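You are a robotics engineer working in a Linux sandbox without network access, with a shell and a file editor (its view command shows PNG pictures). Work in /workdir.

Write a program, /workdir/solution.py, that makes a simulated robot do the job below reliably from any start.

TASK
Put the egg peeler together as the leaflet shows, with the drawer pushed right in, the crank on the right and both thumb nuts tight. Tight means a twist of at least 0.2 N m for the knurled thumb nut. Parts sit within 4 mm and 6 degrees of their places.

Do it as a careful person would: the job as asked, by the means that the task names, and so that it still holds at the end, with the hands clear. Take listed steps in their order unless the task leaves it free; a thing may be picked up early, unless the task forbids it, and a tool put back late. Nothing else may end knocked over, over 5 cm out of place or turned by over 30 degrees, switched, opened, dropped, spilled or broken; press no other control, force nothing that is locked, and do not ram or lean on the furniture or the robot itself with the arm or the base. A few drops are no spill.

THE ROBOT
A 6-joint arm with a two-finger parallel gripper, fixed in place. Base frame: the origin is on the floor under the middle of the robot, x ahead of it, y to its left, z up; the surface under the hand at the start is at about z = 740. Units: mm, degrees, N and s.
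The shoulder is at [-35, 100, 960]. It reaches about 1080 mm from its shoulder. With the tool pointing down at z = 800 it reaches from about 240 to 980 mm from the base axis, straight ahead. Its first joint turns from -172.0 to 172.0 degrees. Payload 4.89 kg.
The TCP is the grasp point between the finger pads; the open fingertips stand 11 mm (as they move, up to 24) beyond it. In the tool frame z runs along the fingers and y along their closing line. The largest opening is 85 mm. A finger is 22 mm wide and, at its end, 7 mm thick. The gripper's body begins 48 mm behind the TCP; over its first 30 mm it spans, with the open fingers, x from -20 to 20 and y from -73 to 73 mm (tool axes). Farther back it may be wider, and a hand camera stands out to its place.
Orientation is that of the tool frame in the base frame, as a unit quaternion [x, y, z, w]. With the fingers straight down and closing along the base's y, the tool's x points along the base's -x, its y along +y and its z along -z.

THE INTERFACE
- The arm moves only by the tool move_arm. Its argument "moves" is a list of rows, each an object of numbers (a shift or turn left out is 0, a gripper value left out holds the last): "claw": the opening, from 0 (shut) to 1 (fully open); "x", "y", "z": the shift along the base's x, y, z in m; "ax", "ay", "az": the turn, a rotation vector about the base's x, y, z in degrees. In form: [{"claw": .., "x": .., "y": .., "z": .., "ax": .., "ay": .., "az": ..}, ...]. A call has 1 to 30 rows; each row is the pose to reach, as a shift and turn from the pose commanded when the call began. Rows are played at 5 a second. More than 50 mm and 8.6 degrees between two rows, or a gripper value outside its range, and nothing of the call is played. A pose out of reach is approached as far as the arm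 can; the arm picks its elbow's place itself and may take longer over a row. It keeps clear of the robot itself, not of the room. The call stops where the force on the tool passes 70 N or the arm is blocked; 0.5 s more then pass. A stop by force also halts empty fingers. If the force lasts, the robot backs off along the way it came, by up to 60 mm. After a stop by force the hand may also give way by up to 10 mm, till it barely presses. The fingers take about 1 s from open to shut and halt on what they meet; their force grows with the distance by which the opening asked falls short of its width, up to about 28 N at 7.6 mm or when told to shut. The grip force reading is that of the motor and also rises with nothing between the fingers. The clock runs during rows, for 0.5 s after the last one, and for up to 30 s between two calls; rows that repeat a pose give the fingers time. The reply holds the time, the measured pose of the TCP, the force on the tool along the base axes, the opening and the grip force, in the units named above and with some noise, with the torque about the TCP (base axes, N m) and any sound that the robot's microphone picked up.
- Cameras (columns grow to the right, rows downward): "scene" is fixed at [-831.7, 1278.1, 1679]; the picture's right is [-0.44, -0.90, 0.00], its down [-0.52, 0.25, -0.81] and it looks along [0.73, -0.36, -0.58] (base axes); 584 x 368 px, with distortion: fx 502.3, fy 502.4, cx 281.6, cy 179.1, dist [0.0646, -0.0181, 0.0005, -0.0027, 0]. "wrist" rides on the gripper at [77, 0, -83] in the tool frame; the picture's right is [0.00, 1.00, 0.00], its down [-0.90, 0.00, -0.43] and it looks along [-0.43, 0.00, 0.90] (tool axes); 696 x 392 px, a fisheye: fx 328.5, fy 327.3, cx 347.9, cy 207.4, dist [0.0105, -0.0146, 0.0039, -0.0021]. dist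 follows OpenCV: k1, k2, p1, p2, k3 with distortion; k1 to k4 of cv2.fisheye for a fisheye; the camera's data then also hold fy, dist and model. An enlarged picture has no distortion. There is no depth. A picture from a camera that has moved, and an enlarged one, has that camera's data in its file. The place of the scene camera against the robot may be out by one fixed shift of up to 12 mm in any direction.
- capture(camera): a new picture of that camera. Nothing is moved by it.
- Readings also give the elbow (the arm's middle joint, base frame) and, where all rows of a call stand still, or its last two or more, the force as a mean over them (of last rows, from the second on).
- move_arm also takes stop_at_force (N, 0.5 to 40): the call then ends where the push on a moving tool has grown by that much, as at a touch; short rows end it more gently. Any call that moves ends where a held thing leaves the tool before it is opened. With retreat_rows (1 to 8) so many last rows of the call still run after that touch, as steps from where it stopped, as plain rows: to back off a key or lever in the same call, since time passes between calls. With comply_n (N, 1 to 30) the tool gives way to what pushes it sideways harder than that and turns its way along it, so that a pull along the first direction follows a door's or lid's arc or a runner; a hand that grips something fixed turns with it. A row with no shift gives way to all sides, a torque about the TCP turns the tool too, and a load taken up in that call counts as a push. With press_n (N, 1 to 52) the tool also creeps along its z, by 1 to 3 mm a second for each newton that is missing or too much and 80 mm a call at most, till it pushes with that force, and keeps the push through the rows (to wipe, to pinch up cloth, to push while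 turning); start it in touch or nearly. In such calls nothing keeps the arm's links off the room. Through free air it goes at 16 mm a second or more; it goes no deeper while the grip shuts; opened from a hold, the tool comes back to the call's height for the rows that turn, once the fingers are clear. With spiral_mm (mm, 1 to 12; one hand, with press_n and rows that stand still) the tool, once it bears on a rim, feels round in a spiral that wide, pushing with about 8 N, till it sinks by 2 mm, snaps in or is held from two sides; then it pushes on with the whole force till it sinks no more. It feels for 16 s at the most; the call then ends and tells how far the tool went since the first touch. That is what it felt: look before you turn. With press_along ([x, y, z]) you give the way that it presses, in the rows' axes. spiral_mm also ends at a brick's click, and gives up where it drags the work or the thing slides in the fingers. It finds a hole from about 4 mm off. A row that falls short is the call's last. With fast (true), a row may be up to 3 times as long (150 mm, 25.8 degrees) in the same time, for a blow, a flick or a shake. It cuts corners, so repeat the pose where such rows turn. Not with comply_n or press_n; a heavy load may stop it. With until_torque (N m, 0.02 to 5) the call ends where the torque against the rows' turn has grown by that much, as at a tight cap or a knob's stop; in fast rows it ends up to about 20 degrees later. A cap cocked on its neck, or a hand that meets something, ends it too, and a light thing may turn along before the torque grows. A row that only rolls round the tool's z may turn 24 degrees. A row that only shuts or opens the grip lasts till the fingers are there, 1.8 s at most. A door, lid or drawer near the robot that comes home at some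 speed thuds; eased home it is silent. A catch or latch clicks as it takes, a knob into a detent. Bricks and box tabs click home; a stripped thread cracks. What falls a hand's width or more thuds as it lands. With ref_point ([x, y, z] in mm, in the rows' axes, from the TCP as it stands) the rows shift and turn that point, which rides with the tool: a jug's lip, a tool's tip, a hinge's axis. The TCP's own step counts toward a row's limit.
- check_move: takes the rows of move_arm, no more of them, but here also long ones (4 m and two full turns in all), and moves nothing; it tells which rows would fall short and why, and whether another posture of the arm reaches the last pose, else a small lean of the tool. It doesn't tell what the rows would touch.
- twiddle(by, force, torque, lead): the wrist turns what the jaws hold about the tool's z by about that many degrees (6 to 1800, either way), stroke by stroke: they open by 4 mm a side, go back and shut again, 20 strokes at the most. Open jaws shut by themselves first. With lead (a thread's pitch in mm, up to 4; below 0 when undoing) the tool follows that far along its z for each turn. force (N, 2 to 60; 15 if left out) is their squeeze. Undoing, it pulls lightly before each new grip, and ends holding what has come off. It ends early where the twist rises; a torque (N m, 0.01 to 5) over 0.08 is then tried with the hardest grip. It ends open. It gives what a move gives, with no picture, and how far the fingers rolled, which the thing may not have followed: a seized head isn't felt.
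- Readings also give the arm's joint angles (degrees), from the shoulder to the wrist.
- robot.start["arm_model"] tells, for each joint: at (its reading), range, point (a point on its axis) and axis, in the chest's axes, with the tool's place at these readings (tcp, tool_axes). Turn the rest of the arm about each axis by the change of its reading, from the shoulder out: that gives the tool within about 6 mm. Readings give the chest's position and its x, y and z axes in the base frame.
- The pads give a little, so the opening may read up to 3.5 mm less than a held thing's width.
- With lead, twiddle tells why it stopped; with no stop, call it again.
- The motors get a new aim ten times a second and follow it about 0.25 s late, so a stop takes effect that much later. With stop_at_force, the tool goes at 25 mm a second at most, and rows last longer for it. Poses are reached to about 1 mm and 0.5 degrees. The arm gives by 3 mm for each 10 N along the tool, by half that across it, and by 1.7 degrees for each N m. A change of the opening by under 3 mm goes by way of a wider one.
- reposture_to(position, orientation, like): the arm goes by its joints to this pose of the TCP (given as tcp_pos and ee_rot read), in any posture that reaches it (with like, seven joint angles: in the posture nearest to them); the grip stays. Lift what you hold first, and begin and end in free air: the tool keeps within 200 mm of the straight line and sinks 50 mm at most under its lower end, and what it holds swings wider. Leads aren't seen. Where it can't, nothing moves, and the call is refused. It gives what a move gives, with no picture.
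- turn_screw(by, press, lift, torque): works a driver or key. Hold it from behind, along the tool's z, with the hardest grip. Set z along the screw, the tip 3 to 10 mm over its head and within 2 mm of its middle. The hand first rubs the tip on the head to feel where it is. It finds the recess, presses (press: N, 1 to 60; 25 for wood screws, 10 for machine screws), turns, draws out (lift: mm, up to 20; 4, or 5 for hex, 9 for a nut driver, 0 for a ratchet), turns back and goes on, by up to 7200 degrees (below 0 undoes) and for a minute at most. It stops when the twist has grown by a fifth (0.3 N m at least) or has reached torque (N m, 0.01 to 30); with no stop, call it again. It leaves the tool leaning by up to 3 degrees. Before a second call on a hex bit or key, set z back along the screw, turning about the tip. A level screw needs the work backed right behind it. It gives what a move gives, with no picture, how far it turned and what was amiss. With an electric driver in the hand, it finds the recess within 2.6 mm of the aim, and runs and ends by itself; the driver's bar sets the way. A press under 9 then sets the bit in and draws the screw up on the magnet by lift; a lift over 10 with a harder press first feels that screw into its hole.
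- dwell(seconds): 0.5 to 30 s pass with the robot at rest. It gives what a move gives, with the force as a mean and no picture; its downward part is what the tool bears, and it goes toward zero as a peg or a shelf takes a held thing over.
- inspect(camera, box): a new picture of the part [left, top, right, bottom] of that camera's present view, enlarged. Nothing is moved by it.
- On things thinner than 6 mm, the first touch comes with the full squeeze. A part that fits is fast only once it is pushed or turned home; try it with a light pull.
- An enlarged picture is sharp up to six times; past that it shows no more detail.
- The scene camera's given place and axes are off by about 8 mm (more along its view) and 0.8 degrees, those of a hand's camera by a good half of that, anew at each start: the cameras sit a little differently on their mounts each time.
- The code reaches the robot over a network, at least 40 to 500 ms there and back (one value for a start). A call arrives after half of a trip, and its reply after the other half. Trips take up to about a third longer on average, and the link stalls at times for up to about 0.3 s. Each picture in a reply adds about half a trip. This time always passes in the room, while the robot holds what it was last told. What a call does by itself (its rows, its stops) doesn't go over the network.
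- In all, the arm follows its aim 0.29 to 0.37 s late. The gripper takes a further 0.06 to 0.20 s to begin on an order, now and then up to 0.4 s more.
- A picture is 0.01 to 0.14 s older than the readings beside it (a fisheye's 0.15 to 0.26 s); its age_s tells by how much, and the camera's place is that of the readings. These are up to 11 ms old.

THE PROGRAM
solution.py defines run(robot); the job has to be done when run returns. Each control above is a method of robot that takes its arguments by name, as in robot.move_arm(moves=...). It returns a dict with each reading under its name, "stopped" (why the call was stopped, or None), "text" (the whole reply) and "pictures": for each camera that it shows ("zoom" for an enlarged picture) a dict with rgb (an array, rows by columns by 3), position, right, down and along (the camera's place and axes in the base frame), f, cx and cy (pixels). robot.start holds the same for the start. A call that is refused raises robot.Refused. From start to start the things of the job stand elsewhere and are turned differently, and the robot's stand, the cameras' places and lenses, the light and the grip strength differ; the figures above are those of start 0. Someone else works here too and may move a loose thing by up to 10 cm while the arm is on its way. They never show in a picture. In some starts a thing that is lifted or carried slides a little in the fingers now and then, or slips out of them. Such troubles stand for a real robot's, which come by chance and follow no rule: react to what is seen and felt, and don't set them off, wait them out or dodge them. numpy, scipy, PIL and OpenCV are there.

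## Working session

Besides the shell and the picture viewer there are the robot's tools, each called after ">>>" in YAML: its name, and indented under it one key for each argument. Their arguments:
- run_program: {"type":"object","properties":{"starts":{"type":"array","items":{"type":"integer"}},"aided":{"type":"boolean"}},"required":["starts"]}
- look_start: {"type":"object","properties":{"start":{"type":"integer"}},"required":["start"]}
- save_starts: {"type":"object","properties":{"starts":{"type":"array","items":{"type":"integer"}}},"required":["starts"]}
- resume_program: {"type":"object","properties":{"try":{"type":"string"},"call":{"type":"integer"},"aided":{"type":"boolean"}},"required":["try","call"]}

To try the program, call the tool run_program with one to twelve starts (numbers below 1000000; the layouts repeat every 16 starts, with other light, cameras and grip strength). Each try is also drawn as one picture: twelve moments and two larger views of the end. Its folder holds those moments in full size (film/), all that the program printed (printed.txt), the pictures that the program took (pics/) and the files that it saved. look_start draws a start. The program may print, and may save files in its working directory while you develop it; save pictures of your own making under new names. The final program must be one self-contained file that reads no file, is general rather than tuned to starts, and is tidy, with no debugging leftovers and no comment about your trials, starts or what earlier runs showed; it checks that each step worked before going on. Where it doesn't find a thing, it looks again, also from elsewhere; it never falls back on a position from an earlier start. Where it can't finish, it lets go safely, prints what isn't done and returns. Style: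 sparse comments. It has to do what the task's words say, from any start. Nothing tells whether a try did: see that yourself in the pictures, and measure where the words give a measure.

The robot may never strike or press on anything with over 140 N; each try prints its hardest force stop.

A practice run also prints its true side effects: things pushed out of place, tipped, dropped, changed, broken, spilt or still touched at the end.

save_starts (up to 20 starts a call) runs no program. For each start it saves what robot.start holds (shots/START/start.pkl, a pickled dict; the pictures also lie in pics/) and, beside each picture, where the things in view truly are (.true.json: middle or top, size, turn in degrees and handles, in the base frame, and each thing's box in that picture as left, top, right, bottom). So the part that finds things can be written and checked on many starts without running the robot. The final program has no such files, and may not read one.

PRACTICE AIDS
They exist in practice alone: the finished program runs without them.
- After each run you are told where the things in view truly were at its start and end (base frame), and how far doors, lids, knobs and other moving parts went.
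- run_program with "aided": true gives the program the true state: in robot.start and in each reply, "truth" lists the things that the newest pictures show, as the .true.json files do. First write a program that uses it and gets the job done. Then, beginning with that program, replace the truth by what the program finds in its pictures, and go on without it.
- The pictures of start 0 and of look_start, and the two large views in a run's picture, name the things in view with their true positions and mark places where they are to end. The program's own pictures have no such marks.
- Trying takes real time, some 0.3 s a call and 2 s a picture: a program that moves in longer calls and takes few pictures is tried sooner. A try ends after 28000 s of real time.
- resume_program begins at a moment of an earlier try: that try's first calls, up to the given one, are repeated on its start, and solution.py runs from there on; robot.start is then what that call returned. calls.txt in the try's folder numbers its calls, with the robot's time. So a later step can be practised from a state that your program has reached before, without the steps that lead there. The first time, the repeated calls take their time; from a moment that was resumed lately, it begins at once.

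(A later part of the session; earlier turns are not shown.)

```bash
cd /workdir && ls && wc -l src/*.py x/*.py solution.py && cat mk.sh
```

```text
__pycache__
cal.pkl
dev.py
dim2.py
dim3.py
dimfit.py
e1.py
e10.py
e11.py
e2.py
e3.py
e4.py
e5.py
e6.py
e7.py
e8.py
e9.py
e_.py
ed.py
frame6.npy
geo.py
he6.npy
lay.py
lg.py
m.py
mfit.py
mk.sh
mount6.npy
pics
runs
s_.py
shots
solution.py
src
src_015
src_all.py
start0
t1.py
t10.py
t11.py
t12.py
t13.py
t14.py
t15.py
t16.py
t17.py
t18.py
t19.py
t2.py
t3.py
t4.py
t5.py
t6.py
t7.py
t8.py
t9.py
v
x
xlib.py
    99 src/a_base.py
   264 src/b_shapes.py
   181 src/c_vision.py
   338 src/d_find.py
   208 src/e_arm.py
   257 src/f_bench.py
   135 src/g_grips.py
   112 src/h_plan.py
   208 src/i_hand.py
   319 src/j_job.py
    71 x/collect.py
    60 x/devlog.py
    62 x/drops.py
    36 x/land.py
    25 x/spin.py
  2181 solution.py
  4556 total
cd /workdir; cat src/[a-z]_*.py x/devlog.py > solution.py; python -m py_compile solution.py
```

```bash
cd /workdir && cat src/a_*.py src/b_*.py
```

```text
"""Puts the egg peeler together in the leaflet's order, guided by the hand camera and by touch.

Lengths are in mm and angles in degrees. Poses are 4 x 4 matrices. The frame's own axes are
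x to the right, y to the back and z up.
"""
import itertools

import cv2
import numpy as np
from scipy import fft, ndimage
from scipy.spatial import KDTree
from scipy.spatial.transform import Rotation

X, Y, Z = np.eye(3)


class Trouble(Exception):
    """A step did not work."""


def pose(x=0.0, y=0.0, z=0.0, yaw=0.0, pitch=0.0, roll=0.0):
    T = np.eye(4)
    T[:3, :3] = Rotation.from_euler('ZYX', [yaw, pitch, roll], degrees=True).as_matrix()
    T[:3, 3] = x, y, z
    return T


def twist(d):
    T = np.eye(4)
    T[:3, :3] = Rotation.from_rotvec(d[3:6], degrees=True).as_matrix()
    T[:3, 3] = d[:3]
    return T


def untwist(T):
    return np.r_[T[:3, 3], Rotation.from_matrix(T[:3, :3]).as_rotvec(degrees=True)]


def inv(T):
    return np.linalg.inv(T)


def apply(T, points):
    return np.asarray(points, float) @ T[:3, :3].T + T[:3, 3]


def raised(T, dz):
    return pose(z=dz) @ T


def norm(v):
    return np.linalg.norm(v, axis=-1)


def unit(v):
    return v / (norm(v)[..., None] + 1e-12)


def wrap(angle):
    return (angle + 180.0) % 360.0 - 180.0


def bearing(v):
    return float(np.degrees(np.arctan2(v[1], v[0])))


def heading(T):
    return bearing(T[:, 0])


def direction(angle):
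    return np.array([np.cos(np.radians(angle)), np.sin(np.radians(angle)), 0.0])


def lean(T):
    return float(np.degrees(np.arccos(np.clip(abs(T[2, 2]), 0, 1))))


FINGERS_DOWN = np.diag([-1.0, 1.0, -1.0, 1.0])


def tool(point, yaw, pitch=0.0, roll=0.0):
    """Fingers down, the camera looking toward yaw; a pitch swings the fingertips that way."""
    return pose(*point, yaw, -pitch, roll) @ FINGERS_DOWN


def tool_angles(T):
    yaw, pitch, roll = Rotation.from_matrix((T @ FINGERS_DOWN)[:3, :3]).as_euler('ZYX', degrees=True)
    return np.array([yaw, -pitch, roll])


def upright(T):
    return tool(T[:3, 3], tool_angles(T)[0])


def tip_length(gap):
    """How far the fingertips stand beyond the TCP at this opening."""
    return float(np.interp(gap, [0, 17, 34, 51, 68, 85], [23.9, 24.4, 23.3, 20.8, 17.2, 11.1]))


# ---------------------------------------------------------------- shapes

class Shape:
    """Edges that show in a picture, and the solids that hide them. Edges added while by_hue is set ignore shading."""

    def __init__(self, name, step=4.0):
        self.name, self.step, self.by_hue, self.hues = name, step, False, np.zeros(0, bool)
        self.points, self.tangents, self.radii = np.zeros((0, 3)), np.zeros((0, 3)), np.zeros(0)
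        self.boxes, self.rods = [], []

    def curve(self, points, tangents, radius=0.0):
        self.points = np.vstack([self.points, points])
        self.tangents = np.vstack([self.tangents, unit(np.broadcast_to(tangents, np.shape(points)))])
        self.radii = np.r_[self.radii, np.full(len(points), radius)]
        self.hues = np.r_[self.hues, np.full(len(points), self.by_hue)]

    def line(self, a, b, radius=0.0, step=None):
        a, b = np.array(a, float), np.array(b, float)
        n = max(1, int(round(norm(b - a) / (step or self.step))))
        self.curve(a + np.outer((np.arange(n) + 0.5) / n, b - a), b - a, radius)

    def path(self, corners, step=None):
        for a, b in zip(corners, corners[1:]):
            self.line(a, b, step=step)

    def ring(self, centre, radius, axes=(X, Y), span=(0, 360), tube=0.0, step=1.5):
        n = max(2, int(radius * np.radians(span[1] - span[0]) / step))
        t = np.radians(span[0] + (np.arange(n) + 0.5) / n * (span[1] - span[0]))[:, None]
        u, v = axes
        self.curve(centre + radius * (np.cos(t) * u + np.sin(t) * v), np.cos(t) * v - np.sin(t) * u, tube)

    def solid(self, x, y, z):
        self.boxes.append(np.sort(np.array([x, y, z], float), axis=1).T)

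    def block(self, x, y, z, step=None):
        self.solid(x, y, z)
        for a, b in itertools.combinations(itertools.product(x, y, z), 2):
            if np.count_nonzero(np.subtract(a, b)) == 1:
                self.line(a, b, step=step)

    def rod(self, a, b, radius, step=None):
        self.rods.append((np.array(a, float), np.array(b, float), radius))
        self.line(a, b, radius, step)

    def hides(self, points, eye, skin=0.35):
        ray = eye - points
        ray[np.abs(ray) < 1e-9] = 1e-9
        hidden = np.zeros(len(points), bool)
        for low, high in self.boxes:
            t0, t1 = (low + skin - points) / ray, (high - skin - points) / ray
            hidden |= np.minimum(t0, t1).max(1).clip(0) < np.maximum(t0, t1).min(1).clip(None, 1)
        for a, b, radius in self.rods:
            axis, length = unit(b - a), norm(b - a)
            h, dh = (points - a) @ axis, ray @ axis + 1e-9
            p, d = points - a - np.outer(h, axis), ray - np.outer(dh, axis)
            dd, pd = (d * d).sum(1) + 1e-9, (p * d).sum(1)
            root = np.sqrt((pd ** 2 - dd * ((p * p).sum(1) - (radius - skin) ** 2)).clip(0))
            t0, t1 = (skin - h) / dh, (length - skin - h) / dh
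            first = np.maximum((-pd - root) / dd, np.minimum(t0, t1)).clip(0)
            hidden |= first < np.minimum((-pd + root) / dd, np.maximum(t0, t1)).clip(None, 1)
        return hidden

    def outline(self, eye):
        """The edge points seen from eye, with their tangents; a tube gives its two flanks."""
        tube = self.radii > 0
        centres, along, radius = self.points[tube], self.tangents[tube], self.radii[tube, None]
        toward = eye - centres
        toward -= along * (toward * along).sum(1, keepdims=True)
        sine = (radius / (norm(toward)[:, None] + 1e-9)).clip(0, 1)
        near = centres + radius * sine * unit(toward)
        side = radius * np.sqrt(1 - sine ** 2) * np.cross(along, unit(toward))
        points = np.vstack([self.points[~tube], near + side, near - side])
        tangents = np.vstack([self.tangents[~tube], along, along])
        seen = ~self.hides(points, eye) & (np.abs((tangents * unit(eye - points)).sum(1)) < 0.96)
        return points[seen], tangents[seen], np.r_[self.hues[~tube], self.hues[tube], self.hues[tube]][seen]


class Turned:
    """A shape in other axes, so that a fit shifts and turns it along those."""

    def __init__(self, shape, local):
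        self.shape, self.local, self.points = shape, local, apply(local, shape.points)

    def outline(self, eye):
        points, tangents, hues = self.shape.outline(apply(inv(self.local), eye))
        return apply(self.local, points), tangents @ self.local[:3, :3].T, hues


WALL_TOP, WALL_IN, WALL_OUT, HALF_DEPTH, FLOOR = 125.0, 103.0, 120.9, 64.9, 8.0
FRONT_TOP, BACK_TOP, PANEL_IN, OPENING_TOP = 98.0, 100.0, 61.2, 48.3
POST_X, POST_Y, STUD_TOP, PIN_TOP = 112.0, 55.0, 155.0, 145.0
ROLLER_Y, ROLLER_SLOT, SPIRAL_Y, SPIRAL_SLOT, SLOT_HALF = 16.5, 81.4, 39.0, 108.2, 4.6
GUARD_Y, GUARD_SEAT, CRANK, HUB_TOP = -40.0, 96.4, 45.0, 89.0


def frame_shape():
    s = Shape('frame', step=5.0)
    profile, teeth, start = [(-HALF_DEPTH, 0), (-HALF_DEPTH, WALL_TOP)], [], -HALF_DEPTH
    for y, bottom in ((-ROLLER_Y, ROLLER_SLOT), (ROLLER_Y, ROLLER_SLOT), (SPIRAL_Y, SPIRAL_SLOT)):
        a, b = y - SLOT_HALF, y + SLOT_HALF
        profile += [(a - 2, WALL_TOP), (a, WALL_TOP - 3), (a, bottom), (b, bottom), (b, WALL_TOP - 3),
                    (b + 2, WALL_TOP)]
        teeth += [((start, a), WALL_TOP - 1), ((a - 1, b + 1), bottom)]
        start = b
    profile += [(HALF_DEPTH, WALL_TOP), (HALF_DEPTH, 0)]
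    teeth.append(((start, HALF_DEPTH), WALL_TOP - 1))
    for side in (-1, 1):
        inner, outer, x = side * WALL_IN, side * WALL_OUT, side * POST_X
        s.path([(inner, y, z or BACK_TOP) for y, z in profile], step=3)
        s.path([(outer, y, z) for y, z in profile], step=3)
        for y, z in profile[1:-1]:
            if z != WALL_TOP - 3:
                s.line((inner, y, z), (outer, y, z), step=3)
        for span, top in teeth:
            s.solid((inner, outer), span, (0, top))
        for rib in (-1, 1):
            s.block((inner, side * 91), (GUARD_Y + rib * 2.6, GUARD_Y + rib * 5.4), (GUARD_SEAT - 3.4, WALL_TOP))
        s.rod((x, -POST_Y, WALL_TOP), (x, -POST_Y, STUD_TOP - 1), 2.9, 2)
        s.ring(np.array([x, -POST_Y, STUD_TOP]), 2.1)
        s.rod((x, POST_Y, WALL_TOP), (x, POST_Y, PIN_TOP - 4), 3.0, 2)
    for y, z in ((-HALF_DEPTH, OPENING_TOP), (-HALF_DEPTH, FRONT_TOP), (-PANEL_IN, FRONT_TOP),
                 (PANEL_IN, BACK_TOP), (HALF_DEPTH, BACK_TOP)):
        s.line((-WALL_IN, y, z), (WALL_IN, y, z))
    span = (-WALL_IN, WALL_IN)
    s.solid(span, (-HALF_DEPTH, -PANEL_IN), (OPENING_TOP, FRONT_TOP))
    s.solid(span, (PANEL_IN, HALF_DEPTH), (0, BACK_TOP))
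    s.solid(span, (-HALF_DEPTH, HALF_DEPTH), (0, FLOOR))
    return s


def drawer_shape():
    s, rim = Shape('shell drawer', step=5.0), 33.6
    for inset in (0.0, 2.5):
        for a, b in itertools.product((-1, 1), repeat=2):
            start = bearing((a, b)) - 45
            s.ring(np.array([92 * a, 53 * b, rim]), 8 - inset, span=(start, start + 90), step=3)
        for a in (-1, 1):
            s.line((-92, a * (61 - inset), rim), (92, a * (61 - inset), rim))
            s.line((a * (100 - inset), -53, rim), (a * (100 - inset), 53, rim))
    for a in (-1, 1):
        s.solid((-96, 96), (a * 58.5, a * 61), (0, rim))
        s.solid((a * 97.5, a * 100), (-57, 57), (0, rim))
    for z in (16, 26):
        for a, b in (((-18, -62), (-18, -80)), ((18, -62), (18, -80)), ((-17, -81), (17, -81))):
            s.line((*a, z), (*b, z), 2, 1.5)
    s.solid((-19.6, 19.6), (-82.6, -60), (14.4, 27.6))
    s.solid((-97, 97), (-58, 58), (0, 2.5))
    return s


def roller_shape():
    s = Shape('rubber roller')
    for side in (-1, 1):
        s.rod((side * 98, 0, 0), (side * 118, 0, 0), 4.0, 2.5)
    s.by_hue = True
    s.rod((-98, 0, 0), (98, 0, 0), 15.0, 3)
    for side in (-1, 1):
        s.ring(side * 98 * X, 15.0, (Y, Z))
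    return s


def spiral_shape():
    """The shaft lies along x with the crank at +x; the crank's arm points along -y."""
    s = Shape('feed spiral')
    s.rod((-118.5, 0, 0), (124.5, 0, 0), 3.5, 3)
    s.ring(-118.5 * X, 3.5, (Y, Z))
    x, rate, radius = np.arange(-91, 92, 1.5), 2 * np.pi / 37.2, 13.4
    t = x * rate + 1.62
    s.curve(np.c_[x, radius * np.cos(t), radius * np.sin(t)],
            np.c_[np.ones_like(x), -radius * rate * np.sin(t), radius * rate * np.cos(t)], 1.65)
    s.block((124.5, 128), (-51.5, 6.5), (-6.5, 6.5), 3)
    s.rod((138, -CRANK, 0), (164, -CRANK, 0), 8.7, 1.5)
    return s


def bar_shape():
    s = Shape('bearing bar', step=3.0)
    s.block((-65, 65), (-9, 9), (0, 16))
    for x, radius in ((-POST_Y, 3.6), (0, 4.4), (POST_Y, 3.6)):
        s.ring(np.array([x, 0, 16]), radius, step=1)
    return s


def nut_shape():
    s = Shape('thumb nut')
    s.rod((0, 0, 4), (0, 0, 14.5), 12.3, 1)
    s.rod((0, 0, 0), (0, 0, 4.5), 6.5, 1.5)
    s.ring(14.7 * Z, 12.3)
    s.ring(4.2 * Z, 12.2, step=3)
    s.ring(0 * Z, 6.5)
    for z in (0, 14.7):
        s.ring(z * Z, 3.5, step=1)
    return s


def guard_shape():
    s = Shape('splash guard')
    s.block((-100, 100), (-1.8, 1.8), (0, 75), 4)
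    for x in (-100, 100):
        s.line((x, -1, 75), (x, 1, 75), step=0.25)
    return s


def pipe_shape():
    s = Shape('spray pipe')
    for side in (-1, 1):
        s.rod((side * POST_X, 0, 0), (side * POST_X, 0, 56), 3.85, 2.5)
        s.rod((side * 11, 0, 68.3), (side * 100, 0, 68.3), 3.85)
        s.ring(np.array([side * 99.7, 0, 56]), 12.3, (side * X, Z), (0, 90), 3.85)
    s.rod((0, 0, 63), (0, 0, HUB_TOP), 9.6, 2)
    s.ring(HUB_TOP * Z, 9.6)
    s.ring(HUB_TOP * Z, 6.6, step=1)
    return s


def funnel_shape():
    s = Shape('water funnel')
    s.rod((0, 0, 33), (0, 0, 66), 26.3, 2)
    s.rod((0, 0, 0), (0, 0, 18), 5, 2)
    s.ring(66 * Z, 26.9, step=2.5)
    s.ring(66 * Z, 24.8, step=5)
    s.ring(33 * Z, 26.3, step=2.5)
    s.ring(0.5 * Z, 5)
    s.rods.append((27 * Z, 34 * Z, 17.0))
    return s


def hand_shape(gap):
    s, tip = Shape('hand'), tip_length(gap)
    for side in (-1, 1):
        y = side * gap / 2
        s.solid((-12, 12), (y - side, y + side * 8), (tip - 40, tip + 1))
        s.solid((-9, 9), (y, y + side * 15), (tip - 50, tip - 5))
        s.solid((-16, 16), (y - side * 2, y + side * 30), (tip - 60, tip - 36))
        s.solid((-21, 21), (side * min(gap / 2, 14), side * 75), (-90, tip - 55))
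        s.solid((-21, 21), (0, side * 75), (-90, -46))
    return s


FRAME, DRAWER, ROLLER, SPIRAL = frame_shape(), drawer_shape(), roller_shape(), spiral_shape()
BAR, NUT, GUARD, PIPE, FUNNEL = bar_shape(), nut_shape(), guard_shape(), pipe_shape(), funnel_shape()



def middle(shape):
    return (shape.points.min(0) + shape.points.max(0)) / 2 * (X if shape is SPIRAL else 1)


def rolled_over(shape, T, roll):
    return T @ pose(*middle(shape), roll=roll) @ pose(*-middle(shape))


def levelled(shape, T):
    """The shape at T in level axes through its middle, with the pose of these axes."""
    axes = pose(*apply(T, middle(shape)), heading(T))
    return Turned(shape, inv(axes) @ T), axes


def deviation(shape, T, P):
    """How far the shape at T is from P, with 1.5 degrees as 1 mm; turns about its own axis do not count."""
    axes = {ROLLER: [0], SPIRAL: [0], NUT: [2], FUNNEL: [2]}.get(shape, [0, 1, 2])
    turn = np.degrees(norm((T - P)[:3, axes].T).max())
    return max(norm(apply(T, middle(shape)) - apply(P, middle(shape))), turn / 1.5)
```

```bash
cd /workdir && cat src/c_*.py src/d_*.py
```

```text
# ---------------------------------------------------------------- fitting shapes to pictures

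CAMERA = np.array([[0, -0.9025, -0.4308, 77], [1, 0, 0, 0], [0, -0.4308, 0.9025, -83], [0, 0, 0, 1]])


class View:
    """A picture with its camera; mount is the error of the camera's seat, in its own axes."""

    def __init__(self, picture, hand=None, gap=85.0, mount=np.eye(4)):
        self.rgb, self.hand, self.gap = np.asarray(picture['rgb']), hand, gap
        self.given = np.eye(4)
        axes = np.array([picture['right'], picture['down'], picture['along']], float).T
        self.given[:3, :3], self.given[:3, 3] = Rotation.from_matrix(axes).as_matrix(), picture['position']
        self.focal = np.array([picture['f'], picture.get('fy', picture['f'])], float)
        self.centre = np.array([picture['cx'], picture['cy']], float)
        self.model, self.dist = picture.get('model'), picture.get('dist')
        self.T = self.given @ mount
        self.tones = np.log(cv2.GaussianBlur(self.rgb.astype(np.float32), (0, 0), 0.9) + 25)

    @property
    def eye(self):
        return self.T[:3, 3]

    def pixels(self, v):
        k = self.dist
        if self.model == 'fisheye':
            r = norm(v[..., :2]) + 1e-9
            t = np.arctan2(r, v[..., 2]).clip(0, 1.3)
            xy = v[..., :2] * (t * np.polyval([*k[3::-1], 1], t * t) / r)[..., None]
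        else:
            xy = v[..., :2] / v[..., 2:].clip(1e-3)
            if self.model:
                xy = xy * np.polyval([k[1], k[0], 1], (xy * xy).sum(-1).clip(0, 1.5))[..., None]
        return xy * self.focal + self.centre

    def project(self, points):
        return self.pixels(apply(inv(self.T), points))

    def rays(self, uv):
        bent, k = (np.asarray(uv, float) - self.centre) / self.focal, self.dist
        size = r = norm(bent) + 1e-9
        if self.model:
            for _ in range(5):
                r = size / np.polyval([*k[3::-1], 1] if self.model == 'fisheye' else [k[1], k[0], 1], r * r)
        t = r if self.model == 'fisheye' else np.arctan(r)
        return np.concatenate([bent * (np.sin(t) / size)[..., None], np.cos(t)[..., None]], -1) @ self.T[:3, :3].T

    def on_level(self, uv, z):
        rays = self.rays(uv)
        return self.eye + rays * ((z - self.eye[2]) / np.minimum(rays[..., 2], -0.02))[..., None]

    def inside(self, uv, margin=3.0):
        height, width = self.rgb.shape[:2]
        ok = (uv > margin).all(-1) & (uv[..., 0] < width - 1 - margin) & (uv[..., 1] < height - 1 - margin)
        return ok & (norm((uv - self.centre) / self.focal) < 1.0) if self.model == 'fisheye' else ok

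    def hidden(self, points, others=()):
        hidden = np.zeros(len(points), bool)
        hand = [] if self.hand is None else [(hand_shape(self.gap), self.hand)]
        for shape, T in [*others, *hand]:
            hidden |= shape.hides(apply(inv(T), points), apply(inv(T), self.eye))
        return hidden


def sample(image, uv):
    uv = uv.astype(np.float32)
    return cv2.remap(image, uv[..., 0], uv[..., 1], cv2.INTER_LINEAR, borderMode=cv2.BORDER_REPLICATE)


class Probes:
    """Edge strength across each visible edge point of a shape, and how the point moves with the pose."""

    def __init__(self, shape, T, view, reach, others=(), thin=1):
        points, tangents, hues = (a[::thin] for a in shape.outline(apply(inv(T), view.eye)))
        world = apply(T, points)
        keep = view.inside(view.project(world)) & ~view.hidden(world, others)
        points, tangents, hues = points[keep], tangents[keep], hues[keep]
        self.count = len(points)
        if not self.count:
            return
        M = inv(view.T) @ T
        local = apply(M, points)
        self.uv = view.pixels(local)
        along = unit(view.pixels(local + 0.1 * tangents @ M[:3, :3].T) - self.uv)
        self.across = along[:, ::-1] * [1, -1]
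        slope = np.stack([((view.pixels(local + 0.01 * e) - self.uv) * self.across).sum(1) * 100
                          for e in (X, Y, Z)], 1)
        self.scale = norm(slope)
        own = slope @ M[:3, :3]
        self.by_pose = np.c_[own, np.radians(np.cross(points, own))]
        self.by_mount = -np.c_[slope, np.radians(np.cross(local, slope))]
        self.half = int(np.clip(reach * np.median(self.scale), 4, 150))
        steps = np.arange(-self.half - 1, self.half + 2)[None, :, None]
        line = self.uv[:, None] + steps * self.across[:, None]
        strips = np.array([sample(view.tones, line + k * along[:, None]) for k in (-1.5, 0, 1.5)])
        strips[:, hues] = 2.5 * (strips[:, hues] - 0.9 * strips[:, hues].mean(-1, keepdims=True))
        a, b, c = strips
        mean = (a + b + c) / 3
        self.slope = norm(mean[:, 2:] - mean[:, :-2]) / 2
        clean = (self.slope - 0.5 * norm(c - a)[:, 1:-1] / 3).clip(0) * view.inside(line[:, 1:-1], 1)
        self.strength = clean ** 2 / (clean ** 2 + 0.022 ** 2)

    def offsets(self, spread):
        """The nearest good edge to each point, in pixels, and its weight."""
        g = self.slope
        peak = (g[:, 1:-1] >= g[:, :-2]) & (g[:, 1:-1] > g[:, 2:])
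        steps = np.arange(1 - self.half, self.half)
        merit = peak * self.strength[:, 1:-1] * g[:, 1:-1] ** 0.3 / (1 + (steps / spread[:, None]) ** 2)
        rows, best = np.arange(self.count), merit.argmax(1)
        left, mid, right = (g[rows, best + k] for k in range(3))
        fine = (0.5 * (left - right) / (left - 2 * mid + right - 1e-9)).clip(-0.5, 0.5)
        return steps[best] + fine, self.strength[rows, best + 1] * peak[rows, best]


class Fit:
    def __init__(self, T, support=0.0, count=0, sigma=np.full(6, np.inf), mount=None):
        self.T, self.support, self.count, self.sigma, self.mount = T, support, count, sigma, mount


def scan(shape, T, views, spans, steps, others=()):
    """The pose on a grid about T at which most edge points meet an edge."""
    grid = np.array(list(itertools.product(*(np.arange(-int(s / h), int(s / h) + 1) * h
                                             for s, h in zip(spans, steps)))), np.float32)
    lever = np.radians(norm(shape.points).max())
    reach, blur = norm(spans[:3]) + lever * norm(spans[3:]), 0.4 * max(steps[:3])
    total = np.zeros(len(grid))
    for view in views:
        p = Probes(shape, T, view, reach, others, max(1, len(shape.points) // 250))
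        if p.count:
            width = max(1, int(round(blur * np.median(p.scale))))
            peaks = p.strength * (p.slope >= ndimage.maximum_filter1d(p.slope, 3, axis=1))
            soft = ndimage.gaussian_filter1d(ndimage.maximum_filter1d(peaks, 2 * width + 1, axis=1), width, axis=1)
            soft = np.pad(soft - 0.5 * ndimage.uniform_filter1d(soft, 12 * width + 1, axis=1), ((0, 0), (1, 1)))
            at = np.rint(grid @ p.by_pose.T.astype(np.float32) + p.half + 1).astype(np.int32).clip(0, 2 * p.half + 2)
            total += soft[np.arange(p.count), at].sum(1)
    total -= 1e-3 * norm(grid)
    return T @ twist(grid[total.argmax()].astype(float))


def refine(shape, T, views, freedom, others=(), spreads=(2.0, 1.2, 0.7, 0.4, 0.3, 0.3), mount=None):
    """Least squares on the edges. freedom holds each axis's prior spread; a given mount is fitted too."""
    weight = 1 / np.maximum(np.r_[freedom, [8] * 3, [1] * 3], 1e-3) ** 2
    size, start, fit = 6 if mount is None else 12, T, Fit(T)
    for spread in spreads:
        rows, errors, weights, hits = [], [], [], []
        for view in views:
            p = Probes(shape, T, view, 3 * spread, others)
            if p.count:
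                wide = np.maximum(spread * p.scale, 0.7)
                offset, good = p.offsets(wide)
                rows.append(np.c_[p.by_pose, p.by_mount][:, :size])
                errors.append(offset)
                weights.append(good / (1 + (offset / wide) ** 2) ** 2 / (4 * wide ** 2))
                hits.append(good * (np.abs(offset) < np.maximum(0.6 * p.scale, 1.0)))
        if not rows:
            return Fit(T)
        J, e, w, hit = map(np.concatenate, (rows, errors, weights, hits))
        drift = np.r_[untwist(inv(start) @ T), np.zeros(6) if mount is None else untwist(mount)]
        H = J.T @ (J * w[:, None]) + np.diag(weight[:size])
        d = np.linalg.solve(H, J.T @ (w * e) - (weight * drift)[:size])
        T = T @ twist(d)
        if mount is not None:
            mount = mount @ twist(d[6:])
            for view in views:
                view.T = view.given @ mount
        fit = Fit(T, float(hit.mean()), len(hit), np.sqrt(np.diag(np.linalg.inv(H))), mount)
    return fit



def settle(shape, T, views, others=()):
    """The fit of a part that may lie any way up, from a rough pose."""
    level, axes = levelled(shape, T)
    levers = [norm(np.cross(level.points, axis)).max() for axis in (X, Y, Z)]
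    steps = np.r_[1.2, 1.2, 2, np.degrees(1.5 / np.maximum(levers, 20))]
    for spans in ((4, 4, 3, 0, 0, 3), (0, 2, 3, 5, 3, 0), (3, 3, 0, 0, 0, 3)):
        axes = scan(level, axes, views, 1.01 * steps * spans, steps, others)
    fit = refine(level, axes, views, [4] * 3 + [8] * 3, others, (2, 1.5, 1.0, 0.7, 0.4, 0.3))
    fit.T = fit.T @ level.local
    return fit

# ---------------------------------------------------------------- finding things on the table

class Grid:
    def __init__(self, points, margin, cell):
        points = np.asarray(points)[..., :2].reshape(-1, 2)
        self.cell, self.low = cell, points.min(0) - margin
        self.size = np.ceil((points.max(0) + margin - self.low) / cell).astype(int)
        self.xy = self.low + cell * np.stack(np.indices(self.size), -1)

    def level(self, z):
        return np.dstack([self.xy, np.full(self.size, z)])

    def index(self, points):
        i = np.rint((np.asarray(points)[..., :2] - self.low) / self.cell).astype(int).clip(0, self.size - 1)
        return i[..., 0], i[..., 1]

    def hull(self, points):
        mask = np.zeros(self.size, np.uint8)
        cells = np.rint((np.asarray(points)[:, :2] - self.low) / self.cell).astype(np.int32)
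        return cv2.fillConvexPoly(mask, cv2.convexHull(cells[:, ::-1].copy()), 1) > 0

    def distance(self, mask):
        return ndimage.distance_transform_edt(~mask) * self.cell


def areas(mask):
    """For each cell of the mask, the size of its connected patch."""
    labels, _ = ndimage.label(mask)
    return np.bincount(labels.ravel())[labels] * mask


def disc(radius):
    return norm(np.stack(np.indices((2 * radius + 1,) * 2), -1) - radius) <= radius + 0.3


def rectangle(x, y):
    return np.array([(a, b, 0.0) for a, b in itertools.product(x, y)])


def footprint(shape, T, margin=0.0):
    low, high = (shape.points - shape.radii[:, None]).min(0), (shape.points + shape.radii[:, None]).max(0)
    for a, b, _ in shape.rods:
        low, high = np.min([low, a, b], 0), np.max([high, a, b], 0)
    return apply(T, list(itertools.product(*zip(low - margin, high + margin))))


def tints(image):
    return np.dstack([image[..., 0] - image[..., 1], image[..., 2] - image[..., 1], image.mean(2)])


def paint(colours, low, high):
    """How well colours, as redness, blueness and lightness against the table's, lie in a range."""
    outside = np.maximum(np.subtract(low, colours), colours - high).clip(0) / [0.05, 0.07, 0.15]
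    return (1 - norm(outside)).clip(0)


BLUE = (-0.5, 0.13, -0.7), (-0.18, 0.33, 0.4)
WHITE = (-0.06, -0.05, 0.17), (0.04, 0.1, 1.0)
CREAM = (0.01, -0.26, 0.0), (0.12, -0.12, 0.8)
DARK = (-0.08, -0.04, -1.6), (0.04, 0.1, -0.25)
BRASS = (-0.02, -1.3, -1.0), (0.28, -0.38, 0.7)
GREEN = (-0.4, -0.2, -0.6), (-0.07, 0.03, 0.4)
COPPER = (0.22, -0.6, -0.9), (0.6, -0.15, 0.3)
WOOD = (0.12, -0.45, -1.0), (0.4, -0.13, 0.5)
GREY = (-0.035, -0.06, -0.45), (0.06, 0.04, 0.6)


class Kind:
    """A sort of part: the heights and rolls at which it rests, and the level and spots by which it is found."""

    def __init__(self, shape, count, heights, level, colour, spots, period=180, least=0.25, rolls=(0,)):
        self.shape, self.count, self.heights, self.level = shape, count, heights, level
        self.colour, self.spots, self.period, self.least = colour, np.array(spots, float), period, least
        self.rests = [pose(z=np.mean(heights), roll=roll) for roll in rolls]
        self.on_table = pose(z=heights[0] * (shape in (ROLLER, SPIRAL)), roll=rolls[0])


def spots_along(xs, y, z):
    return [(x, y, z) for x in xs]


def spots_round(radius, z):
    return [radius * direction(a) + z * Z for a in range(0, 360, 45)]


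HANDLE_SPOTS = spots_along((-30, -10, 0, 10, 30), -74, 28)
KINDS = {kind.shape: kind for kind in (
    Kind(FUNNEL, 1, (0, 5), 68.5, BRASS, spots_round(20, 66), 0),
    Kind(DRAWER, 1, (0,), 33.6, WHITE, spots_along((-50, 0, 50), -15, 30) + spots_along((-50, 0, 50), 15, 30)),
    Kind(ROLLER, 2, (15, 21.3), 18, CREAM, spots_along(range(-80, 81, 20), 0, 8)),
    Kind(PIPE, 1, (6,), 74.3, COPPER, spots_along((-90, -60, -30, 30, 60, 90), 0, 68.3)),
    Kind(GUARD, 1, (6,), 81, GREEN, spots_along(range(-80, 81, 20), 0, 55)),
    Kind(BAR, 2, (0,), 16, DARK, spots_along((-40, -27, -14, 14, 27, 40), 0, 14), least=0.4),
    Kind(SPIRAL, 1, (15.5,), 15, DARK, spots_along((144, 151, 158), -CRANK, 0), 360, rolls=(8, 172)),
    Kind(NUT, 2, (0,), 14.7, BRASS, spots_round(8, 14), 0, 0.45))}


class Survey:
    """Whole pictures of the table from several places."""

    def __init__(self, views, table, middle):
        self.views, self.table, self.colours, self.clear = views, table, [], []
        for view in views:
            uv = np.stack(np.indices(view.rgb.shape[:2])[::-1], -1)
            far = view.on_level(uv[::4, ::4], table)
            hand = view.hidden(far.reshape(-1, 3)).reshape(far.shape[:2])
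            clear = view.inside(uv) & ~ndimage.binary_dilation(hand).repeat(4, 0).repeat(4, 1)[:len(uv), :uv.shape[1]]
            colours = tints(view.tones)
            seen = clear[::4, ::4]
            near = norm(far - middle)[seen]
            grey = colours[::4, ::4][seen][near <= max(400, np.percentile(near, 15))]
            self.colours.append(colours - np.median(grey, 0))
            self.clear.append(clear.astype(np.float32))

    def mask(self, points):
        for view, clear in zip(self.views, self.clear):
            uv = view.project(points).clip(-2000, 2000).astype(np.int32)
            cv2.fillConvexPoly(clear, cv2.convexHull(uv), 0)

    def layers(self, points):
        """Each picture's colours at the points, with how well it sees them."""
        for view, colours, clear in zip(self.views, self.colours, self.clear):
            uv = view.project(points)
            yield sample(colours, uv), sample(clear, uv) * (400 / norm(points - view.eye).clip(300)) ** 4

    def share(self, points, colour):
        good, total = 0.0, 0.02
        for colours, weight in self.layers(points):
            good, total = good + weight * paint(colours, *colour), total + weight
        return good / total

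    def edges(self, grid, z):
        """Edges that lie on a level, as complex numbers of twice their normal's angle."""
        field, total = 0.0, 0.1
        for colours, weight in self.layers(grid.level(z)):
            gx, gy = np.gradient(colours * [1.3, 0.8, 1.0], axis=(0, 1))
            square = ((gx + 1j * gy) ** 2).sum(2)
            weight = ndimage.minimum_filter(weight, 3)
            field, total = field + weight * square / (np.abs(square) + 0.04 ** 2), total + weight
        return (field / total).astype(np.complex64)

    def guesses(self, kind, grid, allowed, number):
        """The poses at which the part's outline from above best meets the edges and colours."""
        field = self.edges(grid, self.table + kind.level) * allowed
        height = apply(kind.rests[0], kind.spots)[:, 2].mean()
        colour = self.share(grid.level(self.table + height), kind.colour).astype(np.float32) * allowed
        maps = [np.ascontiguousarray(m) for m in (field.real, field.imag, colour)]
        best, which, poses = np.full(grid.size, -1.0, np.float32), np.zeros(grid.size, int), []
        for rest in kind.rests:
            points, tangents, _ = kind.shape.outline(apply(inv(rest), (1, 1, 3000)))
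            level = (np.abs(apply(rest, points)[:, 2] - kind.level) < 15) & (np.abs(tangents @ rest[2, :3]) < 0.6)
            points, tangents = points[level], tangents[level]
            size = norm(points[:, :2]).max()
            half = int(size / grid.cell) + 3
            if not poses:
                shape = [fft.next_fast_len(n + half, True) for n in grid.size]
                maps = fft.rfft2(maps, shape)
            for yaw in np.arange(0, kind.period or 1e-3, np.degrees(1.4 * grid.cell / size)):
                T, stamp = pose(yaw=yaw) @ rest, np.zeros((3, *shape), np.float32)
                angle = 2 * np.arctan2(*(tangents @ T[1::-1, :3].T).T)
                for layer, where, values in zip(stamp, (points, points, kind.spots),
                                                (-np.cos(angle), -np.sin(angle), 0.3)):
                    np.add.at(layer, tuple(-np.rint(apply(T, where)[:, :2] / grid.cell).astype(int).T),
                              values / len(where))
                score = fft.irfft2((maps * fft.rfft2(stamp)).sum(0), shape)[:grid.size[0], :grid.size[1]]
                which[score > best] = len(poses)
                best = np.maximum(best, score)
                poses.append(T)
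        for _ in range(number):
            at = np.unravel_index(best.argmax(), best.shape)
            yield pose(*grid.xy[at], self.table) @ poses[which[at]]
            best[norm(grid.xy - grid.xy[at]) < 18] = -1

    def find(self, kind, grid, allowed, others=(), spare=2):
        """Fits of that sort of part, the likeliest first, each with its merit."""
        found = []
        for T in self.guesses(kind, grid, allowed, spare + kind.count):
            views = [view for view, clear in zip(self.views, self.clear) if sample(clear, view.project(T[None, None, :3, 3]))]
            views = sorted(views, key=lambda view: norm(view.eye - T[:3, 3]))[:4]
            if kind.shape is DRAWER:
                T = max(T, T @ pose(yaw=180), key=lambda T: self.contrast(apply(T, HANDLE_SPOTS)))
            T = scan(kind.shape, T, views, (15, 4, 3, 0, 0, 2 * bool(kind.period)), (1.5, 1, 3, 1, 1, 1), others)
            T = refine(kind.shape, T, views, (3, 3, 3, 0.1, 0.1, 2), others, (1.5, 1.0)).T
            T[2, 3] = min(np.add(kind.heights, self.table), key=lambda z: abs(T[2, 3] + 1 - z))
            fit = refine(kind.shape, T, views, (3, 3, 0, 0.1, 0.1, 2), others, (1.0, 0.7))
            fit.merit = fit.support * (0.4 + 0.6 * self.share(apply(fit.T, kind.spots)[None], kind.colour).mean())
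            found.append(fit)
        return sorted(found, key=lambda fit: -fit.merit)

    def parts(self, wanted, grid, allowed, others=()):
        """The (shape, pose) of the wanted shapes that are seen."""
        found, allowed = [], allowed.copy()
        for shape, kind in KINDS.items():
            left = wanted.count(shape)
            for fit in self.find(kind, grid, allowed, [*others, *found]) if left else ():
                if left and fit.merit > kind.least and allowed[grid.index(fit.T[:3, 3])]:
                    found.append((shape, fit.T))
                    allowed &= ~grid.hull(footprint(shape, fit.T, 4))
                    left -= 1
        return found

    def seeds(self, kind, grid, others):
        """Points that the pictures agree to have the part's colour, away from known parts."""
        cells = np.vstack([grid.level(self.table + z)[::2, ::2] for z in range(2, 200, 4)])
        votes, seen = np.sum([(paint(colours, *kind.colour) * (weight > 0), weight > 0)
                              for colours, weight in self.layers(cells)], 0)
        seeds = cells[votes > np.maximum(1.7, 0.75 * seen)]
        for shape, T in others:
            distance, nearest = KDTree(apply(T, shape.points)).query(seeds)
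            seeds = seeds[distance > shape.radii[nearest] + 8 * (shape is not FRAME)]
        return seeds

    def tumbles(self, kind, seeds, number=16):
        """Poses, any way up, at which the part's edges meet edges of its colour: a random search from the seeds."""
        shape, random, fields = kind.shape, np.random.default_rng(0), []
        for colours, clear in zip(self.colours, self.clear):
            own = paint(colours, *kind.colour)
            gy, gx = np.gradient(np.dstack([colours, own]), axis=(0, 1))
            square = ((gx + 1j * gy) ** 2).sum(2)
            square *= ndimage.maximum_filter(own, 5) * clear / (np.abs(square) + 0.06 ** 2)
            fields.append(np.dstack([square.real, square.imag]).astype(np.float32))
        some = random.permutation(np.r_[:len(shape.points), np.flatnonzero(shape.radii)])[:70]
        points, flanks = shape.points[some] - middle(shape), (shape.radii[some] * random.choice([-1, 1], len(some)))[:, None]
        size, R = norm(points).max(), Rotation.random(4000, random_state=0).as_matrix()
        centres = random.choice(seeds, len(R)) - np.einsum('nij,nj->ni', R, random.choice(points, len(R)))

        def merit(R, centres):
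            world, tangents = points @ R.transpose(0, 2, 1) + centres[:, None], shape.tangents[some] @ R.transpose(0, 2, 1)
            total = -0.01 * (self.table - 3 - world[..., 2].min(1)).clip(0)
            for view, field in zip(self.views, soft):
                normals = np.cross(tangents, unit(world - view.eye))
                (u, v), (a, b) = (normals @ view.T[:3, :2]).T, sample(field, view.project(world + flanks * unit(normals))).T
                total += (a * (u * u - v * v) + 2 * b * u * v).mean(0)
            return total
        for blur in np.geomspace(0.06 * size + 1.5, 1.2, 4):
            soft = [cv2.GaussianBlur(field, (0, 0), blur * view.focal[0] / norm(view.eye - seeds.mean(0)))
                    for view, field in zip(self.views, fields)]
            best = merit(R, centres)
            for step in np.tile([2 * blur, blur, 0.5 * blur], 9):
                turned = Rotation.from_rotvec(random.normal(0, 1.3 * step / size, centres.shape)).as_matrix() @ R
                shifted = centres + random.normal(0, 0.7 * step, centres.shape)
                score = merit(turned, shifted)
                better = score > best
                R[better], centres[better], best[better] = turned[better], shifted[better], score[better]
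            order = np.argsort(-best)
            bins = np.rint(np.c_[centres / (0.25 * size), 2 * R[:, :, 2], 2 * R[:, :, 0] * bool(kind.period)])[order]
            order = order[np.sort(np.unique(bins, axis=0, return_index=True)[1])][:len(R) // 3]
            R, centres = R[order], centres[order]
        turns = Rotation.from_matrix(R[:number]).as_rotvec(degrees=True)
        return [twist(np.r_[centre, turn]) @ pose(*-middle(shape)) for centre, turn in zip(centres, turns)]

    def seek(self, kind, centre, radius, others):
        """The best fit of a part that may have fallen within the radius."""
        shape = kind.shape
        grid = Grid([centre], radius + norm(shape.points - middle(shape)).max(), 3)
        allowed = ~np.any([grid.hull(footprint(*thing)) for thing in others], 0)
        guesses = [fit.T for fit in self.find(kind, grid, allowed, others, 1)]
        seeds = self.seeds(kind, grid, others)
        if len(seeds) and shape is not SPIRAL:
            rolls = range(0, 360, {NUT: 180, BAR: 90}.get(shape, 360))
            guesses += [rolled_over(shape, T, roll) for T in self.tumbles(kind, seeds) for roll in rolls]
        fits = [settle(shape, T, self.views, others) for T in guesses]
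        for fit in fits:
            fit.colour = self.share(apply(fit.T, kind.spots)[None], kind.colour).mean()
            fit.merit = (fit.support - 0.3) * (0.2 + 0.8 * fit.colour) * fit.count / len(shape.points) / len(self.views)
        self.fits = fits  #dev
        return max(fits, key=lambda fit: fit.merit)

    def bare(self, grid):
        """Where some picture shows a wide stretch of smooth grey table."""
        votes = np.zeros(grid.size)
        for colours, weight in self.layers(grid.level(self.table)):
            gx, gy = np.gradient(colours, axis=(0, 1))
            smooth = (np.hypot(norm(gx), norm(gy)) < 0.045) & (paint(colours, *GREY) > 0.5)
            votes += areas(ndimage.binary_opening(smooth & (weight > 0.1))) * grid.cell ** 2 > 5000
        return votes > 0

    def screened(self, grid, boxes):
        """Where the boxes hide the table from all pictures that reach there."""
        reached, seen = np.zeros((2, *grid.size), bool)
        for view, (_, weight) in zip(self.views, self.layers(grid.level(self.table))):
            height = view.eye[2] - self.table
            shadows = [grid.hull(view.eye + (box - view.eye) * height / (view.eye[2] - box[:, 2:])) for box in boxes]
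            reached |= weight > 0.1
            seen |= (weight > 0.1) & ~np.any(shadows, 0)
        return reached & ~seen

    def contrast(self, points):
        """How much lighter the middle points are than the two outer ones."""
        light, total = 0.0, 1e-3
        for colours, weight in self.layers(points[None]):
            light += weight.min() * (np.median(colours[0, 1:-1, 2]) - colours[0, [0, -1], 2].max())
            total += weight.min()
        return light / total

    def frame(self, grid):
        """The rough place of the largest blue thing, if it has the frame's size; front and back are not told apart."""
        blue = np.min([self.share(grid.level(self.table + z), BLUE) for z in (5, 50, 95)], 0) > 0.45
        sizes = areas(ndimage.binary_opening(blue, iterations=3))
        if sizes.max() * grid.cell ** 2 < 0.5 * 4 * WALL_OUT * HALF_DEPTH:
            return None
        cells = grid.xy[sizes == sizes.max()]
        centre, (a, b), angle = cv2.minAreaRect(cells.astype(np.float32))
        return pose(*centre, self.table, angle + (0 if a > b else 90))


def place_frame(rough, view, reach=24):
    """The frame in one picture, from a rough guess."""
    fits = []
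    for turn in (0, 180):
        T = scan(FRAME, rough @ pose(yaw=turn), [view], (reach, reach, 6, 0, 0, 12), (2.5, 2.5, 6, 1, 1, 1.5))
        fits.append(refine(FRAME, T, [view], (9, 9, 9, 1, 1, 3), spreads=(3, 2, 1.5, 1.0, 0.7, 0.4, 0.3)))
    return max(fits, key=lambda fit: fit.support)


def calibrate(rough, views, wide):
    """The frame's pose and the camera's seat, from pictures that look at the frame from different sides."""
    first = max((place_frame(rough, view) for view in views[:3]), key=lambda fit: fit.support)
    rows, sides, good = [], [], []
    for view in views:
        T = scan(FRAME, first.T, [view], (18, 18, 12, 0, 0, 0), (2, 2, 3, 1, 1, 1))
        fit = refine(FRAME, T, [view], (9, 9, 9, 1, 1, 1), spreads=(2, 1.5, 1.0, 0.7, 0.4, 0.3))
        if fit.support > 0.7 * first.support:
            R, arm = view.given[:3, :3], fit.T[:3, 3] - view.eye
            rows.append(np.c_[np.eye(3), -R, np.radians(np.cross(arm, R.T).T)])
            sides.append(fit.T[:3, 3])
            good.append(view)
    if len(good) < 3:
        return Fit(first.T)
    prior = np.c_[np.zeros((6, 3)), np.diag([0.03] * 3 + [0.5] * 3)]
    d = np.linalg.lstsq(np.vstack([*rows, prior]), np.r_[np.ravel(sides), np.zeros(6)], rcond=None)[0]
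    fit = Fit(pose(*d[:3], heading(first.T)), mount=twist(d[3:]))
    for used in (good, good + wide):
        for view in used:
            view.T = view.given @ fit.mount
        fit = refine(FRAME, fit.T, used, (5, 5, 5, 0.01, 0.01, 2), mount=fit.mount)
    return fit
```

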